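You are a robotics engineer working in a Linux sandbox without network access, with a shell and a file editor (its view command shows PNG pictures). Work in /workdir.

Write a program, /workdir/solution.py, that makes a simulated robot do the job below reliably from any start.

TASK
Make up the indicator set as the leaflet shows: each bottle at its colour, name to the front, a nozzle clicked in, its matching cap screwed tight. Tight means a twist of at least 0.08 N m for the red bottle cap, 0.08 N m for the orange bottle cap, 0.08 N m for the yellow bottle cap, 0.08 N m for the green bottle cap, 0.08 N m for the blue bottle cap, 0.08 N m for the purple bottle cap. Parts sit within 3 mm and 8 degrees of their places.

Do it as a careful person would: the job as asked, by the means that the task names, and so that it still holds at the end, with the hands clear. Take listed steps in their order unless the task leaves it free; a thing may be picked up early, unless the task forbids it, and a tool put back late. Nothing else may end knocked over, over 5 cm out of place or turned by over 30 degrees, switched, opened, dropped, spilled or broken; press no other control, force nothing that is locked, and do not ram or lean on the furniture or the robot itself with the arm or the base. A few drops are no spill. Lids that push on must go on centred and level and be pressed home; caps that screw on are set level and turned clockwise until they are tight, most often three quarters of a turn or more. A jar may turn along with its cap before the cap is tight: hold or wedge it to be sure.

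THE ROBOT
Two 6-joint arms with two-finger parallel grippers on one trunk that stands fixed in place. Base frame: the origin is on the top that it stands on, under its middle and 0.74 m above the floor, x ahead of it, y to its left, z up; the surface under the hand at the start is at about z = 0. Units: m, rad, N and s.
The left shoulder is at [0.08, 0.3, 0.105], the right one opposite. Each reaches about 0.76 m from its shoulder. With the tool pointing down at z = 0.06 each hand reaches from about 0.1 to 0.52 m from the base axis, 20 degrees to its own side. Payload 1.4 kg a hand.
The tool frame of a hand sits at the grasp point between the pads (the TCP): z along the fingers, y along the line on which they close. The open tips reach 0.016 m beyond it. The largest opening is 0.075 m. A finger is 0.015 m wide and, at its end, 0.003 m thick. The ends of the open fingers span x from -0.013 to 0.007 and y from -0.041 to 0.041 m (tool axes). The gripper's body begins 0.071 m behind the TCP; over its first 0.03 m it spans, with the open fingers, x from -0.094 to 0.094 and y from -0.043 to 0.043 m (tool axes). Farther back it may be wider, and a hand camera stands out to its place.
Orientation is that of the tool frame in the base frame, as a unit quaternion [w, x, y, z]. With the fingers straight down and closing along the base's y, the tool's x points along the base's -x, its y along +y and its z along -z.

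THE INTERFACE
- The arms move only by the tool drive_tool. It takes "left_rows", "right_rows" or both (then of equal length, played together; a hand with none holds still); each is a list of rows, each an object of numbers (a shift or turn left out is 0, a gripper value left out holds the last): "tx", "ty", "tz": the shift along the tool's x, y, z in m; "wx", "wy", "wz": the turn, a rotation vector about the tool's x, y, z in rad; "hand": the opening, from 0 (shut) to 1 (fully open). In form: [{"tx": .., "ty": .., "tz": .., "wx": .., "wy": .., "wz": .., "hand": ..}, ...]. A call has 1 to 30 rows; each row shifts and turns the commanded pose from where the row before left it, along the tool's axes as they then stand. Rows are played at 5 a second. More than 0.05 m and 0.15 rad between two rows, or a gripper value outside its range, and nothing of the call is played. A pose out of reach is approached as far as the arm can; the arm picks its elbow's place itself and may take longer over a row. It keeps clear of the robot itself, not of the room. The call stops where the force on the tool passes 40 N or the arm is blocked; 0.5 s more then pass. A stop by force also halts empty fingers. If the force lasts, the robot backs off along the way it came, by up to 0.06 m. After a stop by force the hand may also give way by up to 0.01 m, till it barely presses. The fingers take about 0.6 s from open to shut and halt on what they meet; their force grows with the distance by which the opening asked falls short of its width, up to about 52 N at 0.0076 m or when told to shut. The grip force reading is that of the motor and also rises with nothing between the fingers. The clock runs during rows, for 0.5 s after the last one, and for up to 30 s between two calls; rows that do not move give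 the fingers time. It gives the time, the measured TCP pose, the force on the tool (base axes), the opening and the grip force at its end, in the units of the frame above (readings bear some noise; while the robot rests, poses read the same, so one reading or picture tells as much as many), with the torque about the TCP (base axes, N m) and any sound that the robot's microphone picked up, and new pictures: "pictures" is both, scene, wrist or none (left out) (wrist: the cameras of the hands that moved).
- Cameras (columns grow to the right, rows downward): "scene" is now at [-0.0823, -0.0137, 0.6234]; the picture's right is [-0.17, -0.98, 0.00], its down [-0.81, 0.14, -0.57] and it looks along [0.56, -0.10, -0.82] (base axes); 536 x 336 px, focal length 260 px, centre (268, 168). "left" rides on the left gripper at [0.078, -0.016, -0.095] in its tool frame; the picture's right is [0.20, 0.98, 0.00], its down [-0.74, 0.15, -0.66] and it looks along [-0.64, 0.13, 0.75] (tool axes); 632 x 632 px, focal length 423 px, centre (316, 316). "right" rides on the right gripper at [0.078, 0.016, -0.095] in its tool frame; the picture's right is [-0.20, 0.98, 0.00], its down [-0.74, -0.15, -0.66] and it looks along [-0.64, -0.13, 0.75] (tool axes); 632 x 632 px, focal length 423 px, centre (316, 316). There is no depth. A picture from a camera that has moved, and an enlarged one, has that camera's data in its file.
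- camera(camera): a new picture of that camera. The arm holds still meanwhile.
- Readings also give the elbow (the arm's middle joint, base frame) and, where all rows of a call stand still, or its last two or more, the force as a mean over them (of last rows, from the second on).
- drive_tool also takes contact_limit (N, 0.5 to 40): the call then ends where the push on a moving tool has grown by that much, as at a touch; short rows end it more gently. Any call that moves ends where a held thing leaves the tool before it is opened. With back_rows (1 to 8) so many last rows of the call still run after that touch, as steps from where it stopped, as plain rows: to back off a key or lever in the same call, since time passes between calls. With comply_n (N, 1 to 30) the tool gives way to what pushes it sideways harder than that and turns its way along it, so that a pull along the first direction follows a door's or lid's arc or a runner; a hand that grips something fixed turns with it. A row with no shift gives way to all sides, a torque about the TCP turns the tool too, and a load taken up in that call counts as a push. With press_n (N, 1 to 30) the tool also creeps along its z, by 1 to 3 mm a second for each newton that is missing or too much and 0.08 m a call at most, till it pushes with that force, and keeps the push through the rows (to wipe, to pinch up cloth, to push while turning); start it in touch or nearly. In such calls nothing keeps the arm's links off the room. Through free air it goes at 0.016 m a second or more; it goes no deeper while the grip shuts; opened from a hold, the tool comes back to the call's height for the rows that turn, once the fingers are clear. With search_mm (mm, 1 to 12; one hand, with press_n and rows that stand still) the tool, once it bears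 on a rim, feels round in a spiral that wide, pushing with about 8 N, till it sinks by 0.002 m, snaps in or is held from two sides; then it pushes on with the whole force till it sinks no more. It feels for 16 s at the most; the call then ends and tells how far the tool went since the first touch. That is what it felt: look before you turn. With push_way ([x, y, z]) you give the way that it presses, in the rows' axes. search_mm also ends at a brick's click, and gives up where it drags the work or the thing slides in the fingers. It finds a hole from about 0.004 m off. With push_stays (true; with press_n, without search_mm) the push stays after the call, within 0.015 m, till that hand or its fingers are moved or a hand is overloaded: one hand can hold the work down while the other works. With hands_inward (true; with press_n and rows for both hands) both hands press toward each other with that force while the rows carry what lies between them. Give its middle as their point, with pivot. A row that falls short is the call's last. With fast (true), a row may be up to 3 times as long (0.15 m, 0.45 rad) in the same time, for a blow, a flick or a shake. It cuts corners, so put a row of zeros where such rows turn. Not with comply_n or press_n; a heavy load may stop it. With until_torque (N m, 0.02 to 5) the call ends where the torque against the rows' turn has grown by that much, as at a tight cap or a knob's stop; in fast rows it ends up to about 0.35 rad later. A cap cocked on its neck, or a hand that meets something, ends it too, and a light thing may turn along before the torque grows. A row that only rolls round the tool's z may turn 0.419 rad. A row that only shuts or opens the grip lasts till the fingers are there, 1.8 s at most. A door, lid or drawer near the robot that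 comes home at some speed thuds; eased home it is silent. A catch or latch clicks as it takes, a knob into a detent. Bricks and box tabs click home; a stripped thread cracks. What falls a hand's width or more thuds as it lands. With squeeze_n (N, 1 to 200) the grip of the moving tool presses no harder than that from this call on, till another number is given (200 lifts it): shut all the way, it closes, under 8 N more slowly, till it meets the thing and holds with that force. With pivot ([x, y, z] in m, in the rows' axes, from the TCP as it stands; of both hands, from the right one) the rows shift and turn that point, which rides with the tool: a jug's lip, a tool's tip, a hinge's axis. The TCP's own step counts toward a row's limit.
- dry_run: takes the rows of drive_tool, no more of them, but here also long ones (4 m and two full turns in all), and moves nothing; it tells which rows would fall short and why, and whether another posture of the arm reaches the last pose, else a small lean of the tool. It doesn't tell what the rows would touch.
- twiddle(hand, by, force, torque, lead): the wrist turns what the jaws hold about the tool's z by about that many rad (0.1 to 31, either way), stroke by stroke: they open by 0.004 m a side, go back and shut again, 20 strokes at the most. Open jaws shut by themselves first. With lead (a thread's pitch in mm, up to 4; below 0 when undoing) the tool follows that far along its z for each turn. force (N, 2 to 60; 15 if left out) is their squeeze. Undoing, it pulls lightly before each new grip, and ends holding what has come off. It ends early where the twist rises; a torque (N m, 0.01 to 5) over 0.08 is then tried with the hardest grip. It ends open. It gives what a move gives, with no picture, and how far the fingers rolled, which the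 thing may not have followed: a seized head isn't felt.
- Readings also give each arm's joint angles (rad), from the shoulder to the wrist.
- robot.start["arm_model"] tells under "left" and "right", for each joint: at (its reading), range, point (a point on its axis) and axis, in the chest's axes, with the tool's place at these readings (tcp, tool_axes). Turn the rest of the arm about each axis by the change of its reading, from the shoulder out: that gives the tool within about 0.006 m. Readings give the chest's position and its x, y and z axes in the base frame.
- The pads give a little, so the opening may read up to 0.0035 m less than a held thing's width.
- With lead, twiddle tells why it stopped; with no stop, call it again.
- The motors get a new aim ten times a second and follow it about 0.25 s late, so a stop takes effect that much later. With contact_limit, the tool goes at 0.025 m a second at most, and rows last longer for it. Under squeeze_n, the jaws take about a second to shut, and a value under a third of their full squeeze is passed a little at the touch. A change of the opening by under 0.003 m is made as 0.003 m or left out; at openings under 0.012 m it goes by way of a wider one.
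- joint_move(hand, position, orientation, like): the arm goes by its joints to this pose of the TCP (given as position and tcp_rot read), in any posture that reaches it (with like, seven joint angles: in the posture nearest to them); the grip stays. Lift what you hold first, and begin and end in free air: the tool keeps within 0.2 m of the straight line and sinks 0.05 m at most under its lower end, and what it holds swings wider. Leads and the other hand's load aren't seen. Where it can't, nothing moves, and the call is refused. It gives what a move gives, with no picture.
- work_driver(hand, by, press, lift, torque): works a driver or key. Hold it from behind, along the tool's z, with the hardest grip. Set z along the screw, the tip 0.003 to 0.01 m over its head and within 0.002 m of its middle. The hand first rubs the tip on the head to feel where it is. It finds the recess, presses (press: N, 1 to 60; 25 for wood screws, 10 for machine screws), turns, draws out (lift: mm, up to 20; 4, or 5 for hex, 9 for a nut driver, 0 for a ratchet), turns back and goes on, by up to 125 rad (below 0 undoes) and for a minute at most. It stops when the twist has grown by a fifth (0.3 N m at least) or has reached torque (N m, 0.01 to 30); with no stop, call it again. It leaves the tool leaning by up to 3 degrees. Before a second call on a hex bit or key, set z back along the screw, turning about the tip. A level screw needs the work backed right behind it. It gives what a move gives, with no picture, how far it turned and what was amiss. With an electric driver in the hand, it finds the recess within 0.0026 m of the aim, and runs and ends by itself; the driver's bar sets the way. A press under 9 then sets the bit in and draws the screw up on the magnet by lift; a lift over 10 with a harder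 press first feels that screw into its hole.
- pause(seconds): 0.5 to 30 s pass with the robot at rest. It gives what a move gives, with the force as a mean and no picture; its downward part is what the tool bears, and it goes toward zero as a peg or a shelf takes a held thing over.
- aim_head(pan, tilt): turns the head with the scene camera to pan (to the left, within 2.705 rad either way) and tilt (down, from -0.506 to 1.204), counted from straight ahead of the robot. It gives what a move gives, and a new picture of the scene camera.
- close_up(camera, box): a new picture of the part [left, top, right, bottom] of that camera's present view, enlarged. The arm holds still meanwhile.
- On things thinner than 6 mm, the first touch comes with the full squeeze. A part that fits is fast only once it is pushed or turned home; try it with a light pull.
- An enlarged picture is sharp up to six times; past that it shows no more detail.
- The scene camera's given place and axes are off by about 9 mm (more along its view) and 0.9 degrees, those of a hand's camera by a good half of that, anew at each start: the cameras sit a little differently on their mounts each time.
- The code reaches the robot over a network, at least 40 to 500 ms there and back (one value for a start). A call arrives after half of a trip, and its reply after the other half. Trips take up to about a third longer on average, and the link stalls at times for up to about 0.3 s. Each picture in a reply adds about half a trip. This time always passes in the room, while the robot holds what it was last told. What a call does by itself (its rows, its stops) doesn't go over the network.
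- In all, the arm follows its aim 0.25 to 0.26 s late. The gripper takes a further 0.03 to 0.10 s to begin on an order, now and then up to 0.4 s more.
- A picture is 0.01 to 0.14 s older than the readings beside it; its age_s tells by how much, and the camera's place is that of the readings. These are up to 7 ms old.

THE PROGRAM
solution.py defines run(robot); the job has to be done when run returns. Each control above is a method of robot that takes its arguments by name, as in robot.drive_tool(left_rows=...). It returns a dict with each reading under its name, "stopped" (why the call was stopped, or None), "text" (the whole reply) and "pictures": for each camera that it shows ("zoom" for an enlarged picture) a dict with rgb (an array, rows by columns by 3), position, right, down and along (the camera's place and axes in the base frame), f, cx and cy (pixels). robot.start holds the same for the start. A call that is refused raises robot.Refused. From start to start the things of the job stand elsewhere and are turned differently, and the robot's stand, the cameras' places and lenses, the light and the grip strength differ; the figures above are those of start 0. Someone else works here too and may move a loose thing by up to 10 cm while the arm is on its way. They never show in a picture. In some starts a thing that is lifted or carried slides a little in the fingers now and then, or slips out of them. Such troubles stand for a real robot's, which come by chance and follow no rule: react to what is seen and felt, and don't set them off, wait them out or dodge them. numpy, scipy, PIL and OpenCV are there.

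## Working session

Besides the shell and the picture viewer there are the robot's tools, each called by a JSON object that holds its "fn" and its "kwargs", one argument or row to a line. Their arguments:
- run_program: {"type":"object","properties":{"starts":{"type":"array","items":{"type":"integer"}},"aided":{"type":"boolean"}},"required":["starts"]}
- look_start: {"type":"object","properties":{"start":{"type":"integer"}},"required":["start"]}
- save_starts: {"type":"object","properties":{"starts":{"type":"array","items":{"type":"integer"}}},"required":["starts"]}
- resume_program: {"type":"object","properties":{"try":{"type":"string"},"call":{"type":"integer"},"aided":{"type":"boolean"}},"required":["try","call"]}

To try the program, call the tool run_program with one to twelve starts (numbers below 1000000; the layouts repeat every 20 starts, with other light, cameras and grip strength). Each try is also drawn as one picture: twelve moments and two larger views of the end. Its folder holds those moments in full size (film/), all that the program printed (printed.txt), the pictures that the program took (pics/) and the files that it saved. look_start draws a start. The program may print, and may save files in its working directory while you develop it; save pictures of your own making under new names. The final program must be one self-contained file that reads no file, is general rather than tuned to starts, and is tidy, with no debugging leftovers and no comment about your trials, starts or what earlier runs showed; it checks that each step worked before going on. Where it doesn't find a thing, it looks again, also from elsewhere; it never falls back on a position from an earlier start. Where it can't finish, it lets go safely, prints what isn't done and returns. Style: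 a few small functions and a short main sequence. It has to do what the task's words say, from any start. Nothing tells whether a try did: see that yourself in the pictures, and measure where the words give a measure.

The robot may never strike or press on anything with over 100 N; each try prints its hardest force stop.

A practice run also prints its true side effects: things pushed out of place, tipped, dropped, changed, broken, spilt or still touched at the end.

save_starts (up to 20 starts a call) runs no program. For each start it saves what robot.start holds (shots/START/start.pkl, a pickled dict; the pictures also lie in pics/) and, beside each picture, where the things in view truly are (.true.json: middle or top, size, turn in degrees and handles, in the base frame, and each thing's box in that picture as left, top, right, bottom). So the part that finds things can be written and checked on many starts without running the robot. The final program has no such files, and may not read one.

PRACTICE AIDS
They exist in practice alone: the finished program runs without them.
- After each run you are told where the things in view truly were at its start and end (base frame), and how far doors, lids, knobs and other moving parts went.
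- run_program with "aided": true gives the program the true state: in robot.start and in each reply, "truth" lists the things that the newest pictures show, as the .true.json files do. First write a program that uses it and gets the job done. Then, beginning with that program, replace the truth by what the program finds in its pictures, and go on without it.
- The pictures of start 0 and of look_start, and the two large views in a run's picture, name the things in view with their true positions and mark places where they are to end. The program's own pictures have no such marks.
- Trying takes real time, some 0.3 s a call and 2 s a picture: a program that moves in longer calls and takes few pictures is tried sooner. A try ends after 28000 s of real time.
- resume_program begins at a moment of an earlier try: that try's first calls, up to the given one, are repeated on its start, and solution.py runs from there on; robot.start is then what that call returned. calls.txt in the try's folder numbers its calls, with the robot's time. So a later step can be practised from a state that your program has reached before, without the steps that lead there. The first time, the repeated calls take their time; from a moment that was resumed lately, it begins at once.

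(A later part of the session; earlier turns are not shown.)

```bash
cd /workdir && wc -l src/*.py && cat src/a_geo.py src/b_shapes.py src/c_vision.py
```

```text
  127 src/a_geo.py
   76 src/b_shapes.py
  257 src/c_vision.py
   62 src/d_room.py
  253 src/e_arm.py
  273 src/f_bench.py
  138 src/g_look.py
  358 src/h_carry.py
  214 src/i_steps.py
   13 src/z_main.py
 1771 total
"""Make up the indicator set: bottles into the rack, nozzles into the bottles, caps screwed on.

Poses are 4x4 matrices in the base frame. A part's frame has its origin under its middle and z along
its axis; a bottle's name faces its -x. The parts' outlines are fitted to the camera pictures, the arms
are calibrated on the rack, and every grip and every fitting is checked before the next step.
"""
import copy
import itertools
from contextlib import suppress
from dataclasses import dataclass, field

import cv2
import numpy as np
from scipy.optimize import least_squares, linear_sum_assignment
from scipy.spatial.transform import Rotation

# ---------------------------------------------------------------- geometry

X, Y, Z = np.eye(3)
MM, DEG = 0.001, np.pi / 180


def shift(x=0.0, y=0.0, z=0.0):
    """Translation(s); the arguments may be arrays."""
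    x, y, z = np.broadcast_arrays(x, y, z)
    T = np.tile(np.eye(4), x.shape + (1, 1))
    T[..., :3, 3] = np.stack([x, y, z], -1)
    return T


def turn(axis, angle):
    """Rotation(s) about the coordinate axis 0, 1 or 2."""
    T = np.tile(np.eye(4), np.shape(angle) + (1, 1))
    i, j = (axis + 1) % 3, (axis + 2) % 3
    T[..., i, i] = T[..., j, j] = np.cos(angle)
    T[..., j, i], T[..., i, j] = np.sin(angle), -np.sin(angle)
    return T


def twist(d):
    """The pose of a shift d[:3] with a rotation vector d[3:]."""
    T = shift(*d[:3])
    T[:3, :3] = cv2.Rodrigues(np.array(d[3:6], float))[0]
    return T


def untwist(T):
    return np.concatenate([T[..., :3, 3], Rotation.from_matrix(T[..., :3, :3]).as_rotvec()], -1)


def apply(T, points):
    return points @ np.swapaxes(T[..., :3, :3], -1, -2) + T[..., None, :3, 3]


def unit(v):
    return v / (np.linalg.norm(v, axis=-1, keepdims=True) + 1e-12)


def ramp(value, low, high):
    return np.clip((value - low) / (high - low), 0, 1)


def at(T):
    return T[..., :3, 3]


def apart(A, B):
    return np.linalg.norm(at(A) - at(B), axis=-1)


def lean(T):
    return np.arccos(np.clip(T[..., 2, 2], -1, 1))


def heading(v):
    return np.arctan2(v[..., 1], v[..., 0])


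inv = np.linalg.inv
DOWN = turn(1, np.pi)

# ---------------------------------------------------------------- arm kinematics

SIDE = {"left": 1, "right": -1}
UPPER_ARM, FOREARM, FOREARM_BEND, WRIST = 0.264, 0.2522, 0.2404, 0.074
SHOULDER, HAND = shift(0.02, 0, 0.105), shift(0.044, 0, 0.1663)
JOINT_LOW = np.array([-1.9, -1.2, 0.3, -1.535, -1.3, -2.059])
JOINT_HIGH = np.array([1.9, 1.9, 3.0, 1.535, 1.3, 2.059])


def arm_base(side):
    return shift(0.06, 0.3 * SIDE[side])


def arm_frames(side, q):
    """Frames of shoulder, elbow, wrist, hand and TCP for joint angles q (..., 6)."""
    shoulder = arm_base(side) @ turn(2, q[..., 0]) @ SHOULDER @ turn(1, q[..., 1])
    elbow = shoulder @ shift(z=UPPER_ARM) @ turn(1, q[..., 2] - FOREARM_BEND)
    wrist = elbow @ shift(z=FOREARM) @ turn(1, q[..., 3] + FOREARM_BEND)
    hand = wrist @ shift(z=WRIST) @ turn(0, q[..., 4]) @ turn(2, q[..., 5])
    return shoulder, elbow, wrist, hand, hand @ HAND


def forward(side, q):
    return arm_frames(side, q)[-1]


def inverse(side, T):
    """Joint angles for TCP poses; NaN out of reach."""
    hand = inv(arm_base(side)) @ T @ inv(HAND)
    yaw = heading(at(hand))
    hand = inv(SHOULDER) @ turn(2, -yaw) @ hand
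    pitch = np.arctan2(hand[..., 0, 2], hand[..., 2, 2]) % (2 * np.pi)
    swing = -np.arcsin(np.clip(hand[..., 1, 2], -1, 1))
    roll = heading((turn(0, -swing) @ turn(1, -pitch) @ hand)[..., :3, 0])
    r, z = hand[..., 0, 3] - WRIST * np.sin(pitch), hand[..., 2, 3] - WRIST * np.cos(pitch)
    cosine = (r * r + z * z - UPPER_ARM ** 2 - FOREARM ** 2) / (2 * UPPER_ARM * FOREARM)
    bend = np.arccos(np.where(abs(cosine) < 1, cosine, np.nan))
    upper = np.arctan2(r, z) - np.arctan2(FOREARM * np.sin(bend), UPPER_ARM + FOREARM * cosine)
    elbow = bend + FOREARM_BEND
    return np.stack([yaw, upper, elbow, pitch - upper - elbow, swing, roll], -1)


def joint_room(q):
    """The angle left to the nearest joint limit."""
    return np.nan_to_num(np.minimum(q - JOINT_LOW, JOINT_HIGH - q).min(-1), nan=-1)


# ---------------------------------------------------------------- the things' shapes

COLOURS = ["red", "orange", "yellow", "green", "blue", "purple"]
HUES = {"red": (1, 9), "orange": (21, 8), "yellow": (46, 10), "green": (142, 28), "blue": (221, 16),
        "purple": (277, 22), "amber": (20, 12), "wood": (30, 8)}  # hue and its spread, degrees
RACK_TOP, SOCKET_FLOOR, SOCKET_PITCH = 0.022, 0.005, 0.058
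BLOCK_TOP, HOLE_PITCH = 0.016, 0.045
BOTTLE_TOP, STEM = 0.076, 0.008
WIDTH = {"bottle": 0.032, "nozzle": 0.015, "cap": 0.025}
HEIGHT = {"bottle": BOTTLE_TOP, "nozzle": 0.031, "cap": 0.040}
SEAT = {"bottle": 0, "nozzle": BOTTLE_TOP - STEM, "cap": 0.064}  # a part's height in the set, over the socket's floor
RESTING = {"bottle": 0, "nozzle": 0.005, "cap": 0.007}  # how much higher it sits while it is loose
LEAFLET_LEAN = turn(1, 26 * DEG)


@dataclass
class Piece:
    """A convex piece of a thing, told from its surroundings by one feature of the picture."""
    corners: np.ndarray
    feature: str
    normal: np.ndarray = None  # a flat piece shows only from this side
    weight: float = 1.0
    rim: str = None  # the feature to go by where the piece's edge is that of the whole thing


def rings(*profile):
    a = np.linspace(0, 2 * np.pi, 40, endpoint=False)
    return np.vstack([np.c_[r * np.cos(a), r * np.sin(a), 0 * a + z] for r, z in profile]) * MM


def squares(*profile):
    """Squares with rounded corners, from (half width, corner radius, height) in mm."""
    a = np.repeat(np.arange(4), 5) * np.pi / 2
    b = a + np.tile(np.linspace(0, np.pi / 2, 5), 4)
    corner = np.sqrt(2) * np.c_[np.cos(a + np.pi / 4), np.sin(a + np.pi / 4)]
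    return np.vstack([np.c_[corner * (h - r) + r * np.c_[np.cos(b), np.sin(b)], 0 * a + z]
                      for h, r, z in profile]) * MM


def box(xs, ys, zs):
    return np.array(list(itertools.product(xs, ys, zs))) * MM


def shape(kind, colour=None):
    if kind == "bottle":
        rim = colour + "|amber"
        return [Piece(squares((15.5, 5, 0), (15.5, 5, 17.3)), "amber", None, 0.4, rim),
                Piece(squares((16, 5, 17.3), (16, 5, 52)), "vivid " + colour, None, 1, rim),
                Piece(squares((15.8, 5, 52), (15.6, 5, 54.7), (8, 8, 63)), "amber", None, 0.4, rim),
                Piece(rings((8.8, 63), (8.8, 76)), "amber", None, 0.9, rim)]
    if kind == "cap":
        return [Piece(rings((12.6, 0), (12.6, 21.7), (7.1, 40)), "vivid " + colour)]
    if kind == "nozzle":
        return [Piece(rings(*profile), colour or "light")
                for profile in ([(5.4, 0), (5.7, 8)], [(7.6, 8), (7.6, 16.5)], [(4.6, 16.5), (1.5, 31)])]
    if kind == "block":
        return [Piece(box([-20, 20], [-135, 135], [0, 16]), "wood")]
    if kind == "leaflet":
        return [Piece(box([0], [-210, 210], [0, 297]), "paper", -X)]
    top = [RACK_TOP / MM]
    tags = [Piece(box([-44, -24], (2.5 - i) * SOCKET_PITCH / MM + np.array([-20, 20]), top), c, Z)
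            for i, c in enumerate(COLOURS)]
    return tags + [Piece(box([-48, 26], [-178, 178], top), "light", Z, 0.5)]


FINGER_EDGE = np.array([[-39.8, 0, -30], [-17.2, 0, 2.8], [-5.4, 0, 16], [5.2, 0, 16], [6.2, 2.4, 15.9],
                        [7.4, 6.6, -12.8], [8.5, 16.7, -40]]) * MM


def finger_pieces(opening):
    """Both fingers in the tool frame, each as its tip and its root."""
    tip = np.vstack([FINGER_EDGE[1:6], np.array([[-27.9, 0, -12.8], [7.4, 0, -12.8]]) * MM])
    root = np.vstack([tip[-3:], np.array([[-63.9, 0, -65], [9.5, 26, -65], [9.5, 0, -65]]) * MM])
    return [Piece((part + Y * opening / 2) * [1, s, 1], "dark") for s in (1, -1) for part in (tip, root)]


# ---------------------------------------------------------------- fitting outlines to pictures

def picture_pose(picture):
    T = shift(*picture["position"])
    T[:3, :3] = Rotation.from_matrix(np.array([picture[k] for k in ("right", "down", "along")]).T).as_matrix()
    return T


class View:
    """A picture with the pose of its camera, and a mask of what is open to view in it."""

    def __init__(self, picture, pose):
        self.rgb = np.asarray(picture["rgb"], np.float32)
        self.pose, self.f = pose, picture["f"]
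        self.centre = np.array([picture["cx"], picture["cy"]]) - 0.5
        self.open = np.ones(self.rgb.shape[:2], np.float32)
        self.features = {}

    def project(self, points):
        p = (points - at(self.pose)) @ self.pose[:3, :3]
        return p[..., :2] / np.maximum(p[..., 2:], 1e-3) * self.f + self.centre

    def on_level(self, uv, z):
        """Where the rays through the pixels uv meet the height z."""
        ray = np.append((uv - self.centre) / self.f, np.ones(np.shape(uv)[:-1] + (1,)), -1) @ self.pose[:3, :3].T
        return at(self.pose) + ray * (z - self.pose[2, 3]) / np.minimum(ray[..., 2:], -1e-3)

    def pixels_per_m(self, T):
        return self.f / max((at(T) - at(self.pose)) @ self.pose[:3, 2], 0.02)

    def without(self, bodies, margin=2):
        """This view with convex bodies, each given by its corners, masked out."""
        view = copy.copy(self)
        view.open = self.open.copy()
        for corners in bodies:
            ahead = corners[(corners - at(self.pose)) @ self.pose[:3, 2] > 0.02]
            if len(ahead):
                hull = cv2.convexHull(self.project(ahead).astype(np.int32))
                cv2.fillConvexPoly(view.open, hull, 0)
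                cv2.polylines(view.open, [hull], True, 0, 2 * margin)
        return view

    def feature(self, name):
        """An image that is higher by about 1 on a piece with this feature than beside it."""
        if name not in self.features:
            self.features[name] = self.make_feature(name).astype(np.float32)
        return self.features[name]

    def make_feature(self, name):
        if "|" in name:
            return np.maximum(*map(self.feature, name.split("|")))
        smooth = cv2.GaussianBlur(self.rgb, (0, 0), 0.8)
        if name == "hsv":
            return cv2.cvtColor(smooth, cv2.COLOR_RGB2HSV)
        if name in ("dark", "shaded"):
            return -np.log(smooth.min(2) + 8) / (0.4 if name == "dark" else 0.2)
        hue, saturation, value = np.moveaxis(self.feature("hsv"), -1, 0)
        if name == "light":
            return np.log(np.maximum(smooth.min(2), 40)) / 0.2
        if name == "paper":
            return cv2.morphologyEx(self.feature("light"), cv2.MORPH_CLOSE, np.ones((9, 9)))
        middle, spread = HUES[name.split()[-1]]
        match = np.exp(-(((hue - middle + 180) % 360 - 180) / spread) ** 4) * ramp(value * saturation, 8, 18)
        if name == "vivid orange":  # of the hue of the glass, which is duller
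            return match * np.minimum(value * saturation / 40, 3)
        return match * (ramp(saturation, 0.15, 0.35) if name == "amber" else ramp(saturation, 0.25, 0.45))


def sample(image, uv):
    """Bilinear samples of an image at pixels uv (..., 2); zero outside it."""
    flat = np.clip(uv, -99, 9999).reshape(-1, 2).astype(np.float32)
    maps = np.pad(flat, ((0, -len(flat) % 256 + 256), (0, 0))).reshape(-1, 256, 2)
    values = cv2.remap(image, maps, None, cv2.INTER_LINEAR)
    return values.reshape((-1,) + image.shape[2:])[:len(flat)].reshape(uv.shape[:-1] + image.shape[2:])


@dataclass
class Outline:
    points: np.ndarray  # in the thing's frame
    normals: np.ndarray  # outward, in the picture
    features: np.ndarray
    weights: np.ndarray


def outline(pieces, T, view, count=40):
    """Points along the visible outlines of a thing's pieces at the pose T."""
    eye = at(inv(T) @ view.pose)
    hulls = []
    for piece in pieces:
        if piece.normal is None or unit(eye - piece.corners.mean(0)) @ piece.normal > 0.1:
            uv = view.project(apply(T, piece.corners))
            order = cv2.convexHull(uv.astype(np.float32), returnPoints=False)[:, 0]
            order = np.append(order, order[0])
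            step = np.diff(uv[order], axis=0)
            hulls.append((piece, order, uv[order], step, unit(step[:, ::-1] * [1, -1])))
    parts = [(np.zeros((0, 3)), np.zeros((0, 2)), np.zeros(0, object), np.zeros(0))]
    for piece, order, uv, step, normals in hulls:
        length = np.append(0, np.cumsum(np.linalg.norm(step, axis=1)))
        n = int(count * np.clip(np.ptp(piece.corners, axis=0).max() / 0.035, 0.6, 4))
        place = np.interp((np.arange(n) + 0.5) / n * length[-1], length, np.arange(len(length)))
        i = np.minimum(place.astype(int), len(step) - 1)
        points = piece.corners[order[i]] + np.diff(piece.corners[order], axis=0)[i] * (place - i)[:, None]
        normal, keep = normals[i], np.ones(n, bool)
        features, weights = np.full(n, piece.rim or piece.feature, object), np.full(n, piece.weight)
        beyond = view.project(apply(T, points)) + normal * [[[1]], [[4]]]
        for other, _, other_uv, _, other_normals in hulls:
            if other is piece or other.normal is not None:
                continue
            inside, well_inside = ((beyond[:, :, None] - other_uv[:-1]) * other_normals).sum(3).max(2) < 0
            mine, its = piece.corners[:, 2].mean(), other.corners[:, 2].mean()
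            if other.feature == piece.feature or (its - mine) * (eye[2] - (its + mine) / 2) > 0:
                keep &= ~inside
                continue
            keep &= well_inside | ~inside
            plainer = max(piece, other, key=lambda p: p.weight)
            features[inside], weights[inside] = plainer.feature, plainer.weight
            normal[inside] = normals[i][inside] * (1 if plainer is piece else -1)
        parts.append((points[keep], normal[keep], features[keep], weights[keep]))
    return Outline(*map(np.concatenate, zip(*parts)))


def contrasts(view, line, uv, band):
    """How much more of each outline point's feature lies inside the pixels uv (points, n, 2) than outside,
    and whether both sides are open to view. A shaded thing may be lighter or darker than what is behind it."""
    sides = uv + band * np.array([-1, 1])[:, None, None, None] * line.normals[:, None]
    contrast = np.zeros(uv.shape[:-1], np.float32)
    for name in set(line.features):
        inner, outer = sample(view.feature(name), sides[:, line.features == name])
        contrast[line.features == name] = abs(inner - outer) if name == "shaded" else inner - outer
    return np.clip(contrast, -0.3, 1), (sample(view.open, sides) > 0.99).all(0)


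def support(view, line, T, shifts, band):
    """How well the picture shows the outline at T moved by each of the shifts: up to 1."""
    contrast, shown = contrasts(view, line, view.project(apply(T, line.points)[:, None] + shifts), band)
    weight = line.weights[:, None] * shown
    return (contrast * weight).sum(0) / np.maximum(weight.sum(0), 0.6 * line.weights.sum() + 1e-6)


def find_edges(view, line, T, reach):
    """The edge within reach pixels of each outline point: its pixel, and whether it is found or hidden."""
    uv = view.project(apply(T, line.points))
    steps = np.arange(-reach - 2, reach + 2.1, 0.5)
    track = uv[:, None] + line.normals[:, None] * steps[:, None]
    along = line.normals[:, None, ::-1] * [1, -1]
    colours = sum(sample(view.rgb, track + k * along) for k in (-1, 0, 1)) / 3
    slope = np.linalg.norm(np.gradient(cv2.GaussianBlur(colours, (5, 1), 0), axis=1), axis=2)
    contrast, shown = contrasts(view, line, track, 2)
    contrast = contrast.clip(0) * shown * (abs(steps) <= reach)
    peak = (slope >= np.roll(slope, 1, 1)) & (slope >= np.roll(slope, -1, 1))
    best = (np.sqrt(slope) * peak * contrast / (1 + (steps / reach) ** 2)).argmax(1).clip(1, len(steps) - 2)
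    rows = np.arange(len(uv))
    a, b, c = (slope[rows, best + k] for k in (-1, 0, 1))
    offset = steps[best] + 0.5 * np.clip((c - a) / (2 * (2 * b - a - c) + 1e-6), -1, 1)
    hidden = ~shown[:, len(steps) // 2]
    return uv + line.normals * offset[:, None], (contrast[rows, best] > 0.25) & ~hidden, hidden


@dataclass
class Fit:
    pose: np.ndarray
    score: float  # the share of the visible outline that lies on an edge
    shown: float  # the share of the outline that is visible
    information: np.ndarray = None


def fit(pieces, T, views, freedom, reach=4 * MM, tracer=outline):
    """Refine the pose T on the views' edges. The columns of freedom are its likely twists."""
    x = np.zeros(freedom.shape[1])
    for narrowing in (1, 0.7, 0.45, 0.3, 0.15, 0.1):
        pose, found = T @ twist(freedom @ x), []
        for view in views:
            line = tracer(pieces, pose, view)
            pixels = float(np.clip(np.ceil(reach * narrowing * view.pixels_per_m(pose)), 2, 40))
            if len(line.points):
                found.append((view, line, *find_edges(view, line, pose, pixels), pixels))
        if not found:
            return Fit(T, 0, 0)
        weights = np.concatenate([line.weights * ok for _, line, _, ok, _, _ in found])
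        scale = np.concatenate([np.full(len(ok), max(pixels / 4, 0.6)) for _, _, _, ok, _, pixels in found])

        def misses(x):
            moved = T @ twist(freedom @ x)
            return np.concatenate([((view.project(apply(moved, line.points)) - edges) * line.normals).sum(1)
                                   for view, line, edges, *_ in found])

        for _ in range(3):
            miss = misses(x)
            J = np.array([misses(x + 1e-3 * e) - miss for e in np.eye(len(x))]).T / 1e-3
            w = weights / (1 + (miss / scale) ** 2) ** 2 / (3 * scale) ** 2
            information = J.T @ (J * w[:, None])
            x = x - np.linalg.solve(information + np.eye(len(x)), J.T @ (miss * w) + x)
    everything = np.concatenate([line.weights for _, line, *_ in found])
    visible = everything[~np.concatenate([hidden for *_, hidden, _ in found])].sum()
    score = weights[abs(misses(x)) < max(1.5, 0.6 * MM * views[0].pixels_per_m(pose))].sum() / max(visible, 1)
    return Fit(T @ twist(freedom @ x), score, visible / everything.sum(), information)


def spread(shifts, turns):
    """A freedom with these deviations along (mm) and about (degrees) a thing's own axes."""
    return np.diag(np.r_[np.broadcast_to(shifts, 3) * MM, np.broadcast_to(turns, 3) * DEG])


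def spread_in(frame, T, shifts, turns):
    """A freedom for the pose T with deviations along and about the axes of another frame, about its origin."""
    F = inv(T) @ frame
    R = F[:3, :3]
    return np.block([[R, np.cross(at(F), R.T).T], [np.zeros((3, 3)), R]]) @ spread(shifts, turns)


def search(pieces, poses, view, radius, step):
    """The best supported of the poses, each slid over the table within the radius, and its support."""
    grid = np.arange(-radius, radius + 1e-6, step)
    shifts = np.array([(x, y, 0) for x in grid for y in grid])
    best = (-1, poses[0])
    for T in poses:
        line = outline(pieces, T, view, 20)
        if len(line.points):
            scores = support(view, line, T, shifts, max(1.5, 0.8 * step * view.pixels_per_m(T)))
            if scores.max() > best[0]:
                best = (scores.max(), shift(*shifts[scores.argmax()]) @ T)
    return best[::-1]


def finger_outline(opening, T, view):
    """The long edges that the fingers show to their own hand's camera."""
    points, normals = [], []
    for s, (i, n) in itertools.product((1, -1), [(0, 24), (1, 8), (3, 3), (4, 14), (5, 14)]):
        ends = (FINGER_EDGE[i:i + 2] + Y * opening / 2) * [1, s, 1]
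        points.append(np.linspace(*ends, n + 4)[2:-2])
        a, b = view.project(apply(T, ends))
        normals.append(np.tile(unit(b - a)[::-1] * [s, -s], (n, 1)))
    points = np.vstack(points)
    return Outline(points, np.vstack(normals), np.full(len(points), "dark"), np.ones(len(points)))


def nominal_mount(side):
    """The pose of a hand's camera in its tool frame, as built."""
    s = SIDE[side]
    right, along = unit(np.array([0.2027 * s, 0.9792, 0])), unit(np.array([-0.643, 0.1331 * s, 0.7542]))
    T = shift(0.078, -0.016 * s, -0.0955)
    T[:3, :3] = np.array([right, np.cross(along, right), along]).T
    return T


def fit_mount(side, pictures, opening):
    """Where a hand's camera really sits, from the fingers in its pictures."""
    views = [View(picture, nominal_mount(side)) for picture in pictures]
    line, middle = finger_outline(opening, np.eye(4), views[0]), np.zeros(3)
    for step in (3 * MM, 1.5 * MM, 0.7 * MM):
        shifts = middle + np.array(list(itertools.product(range(-7, 8), repeat=3))) * step
        middle = shifts[sum(support(v, line, np.eye(4), shifts, step * 3000) for v in views).argmax()]
    T = shift(*middle)
    found = fit(opening, T, views, spread_in(nominal_mount(side), T, 5, 0.4), 3 * MM, finger_outline)
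    return Fit(inv(found.pose) @ nominal_mount(side), found.score, found.shown)
```

```bash
cd /workdir && cat src/d_room.py src/e_arm.py
```

```text
# ---------------------------------------------------------------- the room that things and arms take

# Upright prisms as x range, y range, z range and corner radius in mm. The tops that the fingers work on
# lie a little low. The rack is screwed to the middle of its bench, so it also carries the bench's bounds.
PRISMS = {"bottle": [(-16, 16, -16, 16, 0, 58, 5), (-9, 9, -9, 9, 0, 70, 9)],
          "nozzle": [(-8, 8, -8, 8, 0, 16, 8), (-4, 4, -4, 4, 0, 31, 4)],
          "cap": [(-13, 13, -13, 13, 0, 27, 13), (-11, 11, -11, 11, 0, 40, 11)],
          "block": [(-20, 20, -135, 135, 0, 11, 0)],
          "leaflet": [(-12, 150, -220, 220, -100, 305, 0)],
          "rack": [(-48, 26, -190, 190, 0, 21, 0), (-999, 999, 575, 999, 0, 999, 0),
                   (-999, 999, -999, -640, 0, 999, 0), (450, 999, -999, 999, 0, 999, 0)],
          "pole": [(-55, 55, -55, 55, 0, 700, 55)],
          "arm foot": [(-45, 45, -45, 45, 0, 140, 45), (-48, 48, -112, 112, 0, 38, 0)],
          "parked arm": [(-60, 340, -80, 80, 125, 500, 50)]}
PART_BALLS = {"bottle": [(0, 0, 17, 19), (0, 0, 42, 20), (0, 0, 67, 11)],
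              "nozzle": [(0, 0, 5, 5), (0, 0, 12, 8), (0, 0, 26, 4)],
              "cap": [(0, 0, 12, 13), (0, 0, 30, 10)]}
FINGER_BALLS = np.array([(x, r, z, r) for z, r, low, n in [(14.7, 1.3, -5, 2), (5, 2, -13, 3), (-6, 3, -20, 3),
                                                           (-18, 4.5, -27, 4), (-32, 7.5, -34, 4), (-52, 12, -43, 3)]
                         for x in np.linspace(low, 6 - z / 20 - r, n)]) * MM
BODY_BALLS = np.array([(x, y, -86, 19) for x in (-80, -50, -20, 5) for y in (-33, 0, 33)]
                      + [(-86, y, -62, 13) for y in (-32, -11, 11, 32)] + [(-62, y, -60, 13) for y in (-32, 32)]
                      + [(40, 0, -118, 25), (-44, 0, -130, 42), (-44, 0, -170, 42)]) * MM


def balls_at(T, balls):
    """Balls (n, 4) as centre and radius, moved to the poses T."""
    centres = apply(T, balls[:, :3])
    return np.concatenate([centres, np.broadcast_to(balls[:, 3:], centres.shape[:-1] + (1,))], -1)


def hand_balls(side, opening):
    fingers = FINGER_BALLS + [0, opening / 2, 0, 0]
    camera = [0.08, -0.016 * SIDE[side], -0.1, 0.028]
    return np.vstack([fingers, fingers * [1, -1, 1, 1], BODY_BALLS, camera])


def link_balls(shoulder, elbow, wrist):
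    upper = [(0, 0, 0.185, 0.045), (0, 0, UPPER_ARM, 0.06)]
    fore = [(0, 0, z, 0.042) for z in (0.08, 0.14, 0.2)]
    joints = [(0, 0, 0, 0.045), (-0.057, 0, 0.078, 0.046), (0.01, 0, 0.065, 0.045)]
    return np.concatenate([balls_at(frame, np.array(balls))
                           for frame, balls in ((shoulder, upper), (elbow, fore), (wrist, joints))], -2)


def clearance(balls, obstacles, enough=0.05, table=True):
    """The least gap between each set of balls (..., n, 4) and the obstacles, given as kind and pose."""
    flat = balls.reshape(-1, 4)
    gaps = np.minimum(flat[:, 2] - flat[:, 3] + (3 * MM if table else enough), enough)
    low, high = (np.ascontiguousarray((flat[:, :3] + s * (flat[:, 3:] + enough)).T) for s in (-1, 1))
    for kind, pose in obstacles:
        for prism in PRISMS[kind]:
            ends = apply(pose, box(prism[0:2], prism[2:4], prism[4:6]))
            near = np.flatnonzero(((low < ends.max(0)[:, None]) & (high > ends.min(0)[:, None])).all(0))
            bounds, corner = np.reshape(prism[:6], (3, 2)) * MM, prism[6] * MM
            out = abs(apply(inv(pose), flat[near, :3]) - bounds.mean(1)) - np.ptp(bounds, axis=1) / 2
            aside = np.linalg.norm(np.maximum(out[:, :2] + corner, 0), axis=1) - corner
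            gap = np.hypot(np.maximum(aside, 0), np.maximum(out[:, 2], 0)) - flat[near, 3]
            gaps[near] = np.minimum(gaps[near], gap)
    return gaps.reshape(balls.shape[:-1]).min(-1)


# ---------------------------------------------------------------- the arms

class Failure(Exception):
    """A step has not worked out."""


class NoWay(Failure):
    """A move is not possible; nothing has moved."""


RANDOM = np.random.default_rng(0)
OPEN = 0.075
PARKED = np.array([0, -0.1, 1.6, 1.45, 0, 0])
CRUISE = BOTTLE_TOP + 0.012
YAW_PLAY = 0.14 * DEG
# What the readings miss: each joint's zero, the foot's pose, the joints' give per m of lever, the wrist's play.
USUAL_ERRORS = np.r_[np.zeros(10), -0.5 * DEG, 0, [0.028] * 4, [0.15 * DEG] * 2]
ERROR_SPREAD = np.r_[[2.5 * DEG] * 6, 0.015, 0.015, 0.006, [0.4 * DEG] * 3, [0.005] * 4, [0.1 * DEG] * 2]


def sag(side, q, errors):
    """How far the arm's weight turns each joint beyond its reading."""
    *links, hand, _ = arm_frames(side, q)
    middle = at(hand @ shift(0.001, 0, 0.06))
    axes = [F[..., :3, 1] for F in links] + [(hand @ turn(2, -q[..., 5]))[..., :3, 0]]
    levers = np.stack([(np.cross(Z, middle - at(F)) * a).sum(-1) for F, a in zip(links + [hand], axes)], -1)
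    angles = np.zeros(q.shape)
    angles[..., 1:5] = errors[12:16] * levers
    angles[..., 3:5] += errors[16:] * np.tanh(levers[..., 2:] / 0.003)
    return angles


def true_frames(side, q, errors):
    q = q + errors[:6]
    return [twist(errors[6:12]) @ F for F in arm_frames(side, q + sag(side, q, errors))]


def grown(balls):
    """The corners of cubes round the balls (n, 4)."""
    return balls[:, None, :3] + balls[:, None, 3:] * box([-1, 1], [-1, 1], [-1, 1]) / MM


class Arm:
    """One arm: where its tool truly is, what it holds, and its moves."""

    def __init__(self, bench, side):
        self.bench, self.side = bench, side
        self.errors, self.sightings, self.correction = USUAL_ERRORS, [], np.eye(4)
        self.mount = nominal_mount(side)
        self.q, self.play = np.zeros(6), 0.0
        self.load, self.hold = None, None  # the part in the fingers, and its pose in the tool frame
        self.shut = False
        self.shunned = []  # postures in which a step has failed

    def take_readings(self, reply):
        self.reading = shift(*reply[self.side + "_position"])
        self.reading[:3, :3] = Rotation.from_quat(np.roll(reply[self.side + "_tcp_rot"], -1)).as_matrix()
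        before, self.q = self.q, inverse(self.side, self.reading)
        self.play = np.clip(self.play + self.q[0] - before[0], -YAW_PLAY, YAW_PLAY)
        self.opening = reply[self.side + "_gripper_width"]
        if self.load:
            self.load.pose = self.tool @ self.hold

    @property
    def joints(self):
        return self.q - self.play * np.eye(6)[0]

    @property
    def tool(self):
        return self.correction @ true_frames(self.side, self.joints, self.errors)[-1]

    @property
    def doubt(self):
        """How far the tool may be from where it is taken to be."""
        return max(0.045 * 0.6 ** len(self.sightings), 0.003)

    def joints_for(self, T):
        q = inverse(self.side, inv(twist(self.errors[6:12])) @ T)
        return q - self.errors[:6] - sag(self.side, q, self.errors)

    def calibrate(self, tool, covariance):
        """Refit the arm's errors, now that the tool is seen to be at this pose."""
        noise = covariance + spread(0.4, 0.2) ** 2
        self.sightings.append((self.joints, tool, np.linalg.cholesky(inv(noise)).T))
        qs, tools, weights = map(np.array, zip(*self.sightings))

        def misses(x):
            model = true_frames(self.side, qs, USUAL_ERRORS + ERROR_SPREAD * x)[-1]
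            return np.r_[(weights @ untwist(inv(tools) @ model)[..., None]).ravel(), x]

        x = least_squares(misses, (self.errors - USUAL_ERRORS) / ERROR_SPREAD, loss="soft_l1", f_scale=2).x
        self.errors, self.correction = USUAL_ERRORS + ERROR_SPREAD * x, np.eye(4)
        self.correction = tool @ inv(self.tool)
        if self.load:
            self.load.pose = tool @ self.hold

    def balls(self, q, opening, laden=False):
        *links, _, tool = true_frames(self.side, q, self.errors)
        balls = [balls_at(tool, hand_balls(self.side, opening)), link_balls(*links)]
        if laden and self.load:
            balls.append(balls_at(tool @ self.hold, np.array(PART_BALLS[self.load.kind]) * MM))
        return np.concatenate(balls, -2)

    def bodies(self):
        """What this arm hides from the other cameras."""
        hand = box([-98, 105], [-55, 55], [-150, -60]), box([-60, 12], [-55, 55], [-60, 18])
        links = grown(link_balls(*true_frames(self.side, self.q, self.errors)[:3]))
        foot = apply(arm_base(self.side), box([-50, 50], [-50, 50], [0, 140]))
        return [apply(self.tool, part) for part in hand] + [np.vstack([foot, links[0]]), *links]

    def drive(self, poses, opening=None, **options):
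        """Play the rows that take the tool, as it is read, through the poses."""
        poses = np.concatenate([[self.reading], poses])
        steps = untwist(inv(poses[:-1]) @ poses[1:]).round(6).tolist()
        rows = [dict(zip(("tx", "ty", "tz", "wx", "wy", "wz"), step)) for step in steps]
        if opening is not None and not self.load:
            rows[0]["hand"], self.shut = min(opening / OPEN, 1), opening == 0
        reply = self.bench.call("drive_tool", **{self.side + "_rows": rows}, **options)
        if self.load and self.opening < 2 * MM:
            part, self.load = self.load, None
            part.lose()
            raise Failure(f"the {part} has slipped out of the fingers")
        return reply

    def rest(self, rows=1, **options):
        return self.drive([self.reading] * rows, **options)

    def swing(self, goal, opening=None):
        """Move the joints evenly to the goal."""
        rows = np.inf
        while rows > 30:
            path = forward(self.side, np.linspace(self.q, goal, 21))
            steps = np.linalg.norm(untwist(inv(path[:-1]) @ path[1:]).reshape(-1, 2, 3), axis=2)
            rows = int(20 * (steps / [0.04, 0.14]).max()) + 1
            reply = self.drive(forward(self.side, np.linspace(self.q, goal, rows + 1)[1:31]), opening)
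            if reply["stopped"] or "robot's body" in reply["text"]:
                raise Failure(f"the {self.side} arm was stopped on its way")

    def reading_for(self, T):
        """What is read with the tool at the true pose T."""
        q = self.q + self.joints_for(T) - self.joints_for(self.tool)
        return forward(self.side, q) if np.isfinite(q).all() else self.reading @ inv(self.tool) @ T

    def slide(self, T, speed=0.1, **options):
        """Move the tool straight to the true pose T."""
        d = untwist(inv(self.reading) @ self.reading_for(T))
        rows = min(int(max(np.linalg.norm(d[:3]) / (0.2 * speed), np.linalg.norm(d[3:]) / 0.1)) + 1, 30)
        return self.drive([self.reading @ twist(d * (k + 1) / rows) for k in range(rows)], **options)

    def settle(self, T, tolerance):
        """Bring the tool to T against the joints' friction, but not against what may be in the way."""
        told = at(self.tool)
        for _ in range(6):
            miss, off = untwist(inv(self.tool) @ T), at(T) - at(self.tool)
            there = np.linalg.norm(off * [1, 1, 0.6]) < tolerance and np.linalg.norm(miss[3:]) < 1.2 * DEG
            if there or np.linalg.norm(told - at(self.tool)) > 0.009:
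                return
            told = told + 0.85 * off
            self.slide(self.tool @ twist(0.85 * miss))

    def pressing(self, force):
        """The options of a call that pushes straight down with this force."""
        way = unit(at(inv(self.reading) @ self.reading_for(shift(z=-0.005) @ self.tool)))
        return dict(press_n=force, push_way=way.round(4).tolist())

    def own_gaps(self, q, opening):
        """For each posture, the gap between the hand and its own upper arm."""
        shoulder, *_, tool = arm_frames(self.side, q)
        hand = balls_at(inv(shoulder) @ tool, hand_balls(self.side, opening + 0.024))
        return (np.minimum(np.linalg.norm(np.minimum(hand[..., :3], [1, 1, 0]), axis=-1) - 0.02,
                           np.linalg.norm(hand[..., :3], axis=-1) - 0.034) - hand[..., 3]).min(-1)

    def gaps(self, q, opening, obstacles, enough=0.05, laden=False):
        return np.minimum(clearance(self.balls(q, opening, laden), obstacles, enough), self.own_gaps(q, opening))

    def is_clear(self, route, opening, obstacles, margin):
        """Whether a route of postures keeps its distance, and stays above bottle height away from its ends."""
        path = np.vstack([np.linspace(a, b, int(abs(b - a).max() / 0.04) + 2) for a, b in zip(route, route[1:])])
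        balls = self.balls(path, opening, laden=True)
        lowest, place = (balls[..., 2] - balls[..., 3]).min(1), balls[:, 0, :2]
        floor = np.min([lowest[i] - 0.008 + 0.7 * np.linalg.norm(place - place[i], axis=1) for i in (0, -1)], 0)
        if (lowest < np.minimum(floor, CRUISE)).any():
            return False
        gaps = self.gaps(path, opening, obstacles, laden=True)
        return gaps.min() > min(margin, gaps[0] - MM, gaps[-1] - MM)

    def routes(self, goal, count=500):
        """Routes to the goal by way of higher postures, the shortest first."""
        ends = np.array([self.q, goal])
        high = np.where([1, 0, 0, 0, 0, 1], ends, PARKED + [0, 0, -0.25, 0, 0, 0])
        high = high + (high[::-1] - high) * RANDOM.uniform(0, 1, (count, 2, 6)) ** 3
        vias = ends + (high - ends) * RANDOM.uniform(0, 1, (count, 2, 1)) ** 1.5
        vias = np.clip(vias + RANDOM.normal(0, 0.05, vias.shape), JOINT_LOW + 0.05, JOINT_HIGH - 0.05)
        routes = [ends] + [np.insert(ends, 1, via if k % 3 == 2 else via[k % 3], 0) for k, via in enumerate(vias)]
        return sorted(routes, key=lambda r: np.linalg.norm(np.diff(r, axis=0), axis=1).sum() + 0.3 * len(r))

    def travel(self, goal, opening=None):
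        """Go to the posture goal through free air, once the other arm is parked."""
        for other in self.bench.arms:
            if other is not self and goal is not PARKED:
                other.park()
        obstacles, width = self.bench.obstacles(self), max(self.opening, opening or 0)
        for route in self.routes(goal):
            if self.is_clear(route, width, obstacles, 0.01 + self.doubt):
                self.correction = np.eye(4)
                for posture in route[1:]:
                    self.swing(posture, opening)
                return
        raise NoWay(f"there is no clear way for the {self.side} arm")

    def park(self):
        if abs(self.q - PARKED).max() > 0.1:
            self.travel(PARKED)

    def effort(self, tools, opening, obstacles, margin):
        """How awkward each of the tool poses is; infinite out of reach or within the margin of anything."""
        cost = np.full(tools.shape[:-2], np.inf)
        slant = np.pi - lean(tools)
        possible = (slant < 63 * DEG) & (abs(tools[..., 2, 1]) < 0.12)
        q = self.joints_for(tools[possible])
        room, gaps, crowding = joint_room(q), np.zeros(len(q)), np.zeros(len(q))
        reserve = min(margin, 0.008)
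        reached = (room > 0.02 + 6 * reserve) & (q[:, 2] > JOINT_LOW[2] + 35 * reserve)
        gaps[reached] = self.gaps(q[reached], opening, obstacles, margin + 0.012)
        folded = (gaps > margin) & (q[:, 2] > 2)
        crowding[folded] = np.maximum(0.024 - self.own_gaps(q[folded], opening), 0)
        terms = slant[possible] * (0.7 + slant[possible]) + 3 * np.maximum(0.2 - room, 0) + 0.1 * abs(q[:, 5]) \
            + 0.4 * q[:, 1] + 3 * np.maximum(0.9 - q[:, 2], 0) + 60 * (margin + 0.012 - gaps) + 100 * crowding \
            + sum(ramp(-np.linalg.norm(q - posture, axis=1), -0.6, -0.3) for posture in self.shunned)
        cost[possible] = np.where(gaps > margin, terms, np.inf)
        return cost

    def look(self):
        """A view from this hand's camera; where it shows the rack, the arm is calibrated on it."""
        picture = self.rest(pictures="wrist")["pictures"][self.side]
        hidden = [apply(self.tool, piece.corners) for piece in finger_pieces(self.opening)]
        hidden.append(apply(self.tool, box([-100, 16], [-55, 55], [-100, -63])))
        hidden += [body for arm in self.bench.arms if arm is not self for body in arm.bodies()]
        view = View(picture, self.tool @ self.mount).without(hidden, 4)
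        self.bench.sight_rack(self, view)
        view.pose = self.tool @ self.mount
        return view

    def viewpoints(self, point, distances=(0.22, 0.26, 0.3)):
        """Tool poses from which the camera sees the point past the fingers, with their costs."""
        bearing, slant, distance = np.reshape(np.meshgrid(np.arange(24) * 15 * DEG, np.arange(-1, 4) * 10 * DEG,
                                                          distances), (3, -1))
        aimed = at(self.mount) + distance[:, None] * [-np.sin(28 * DEG), 0, np.cos(28 * DEG)]
        tools = shift(*point) @ turn(2, bearing) @ turn(1, -slant) @ DOWN @ shift(*-aimed.T)
        cost = self.effort(tools, OPEN, self.bench.obstacles(self), 0.012 + self.doubt)
        return tools, np.where(at(tools)[:, 2] > CRUISE + 0.025 + self.doubt, cost, np.inf)
```

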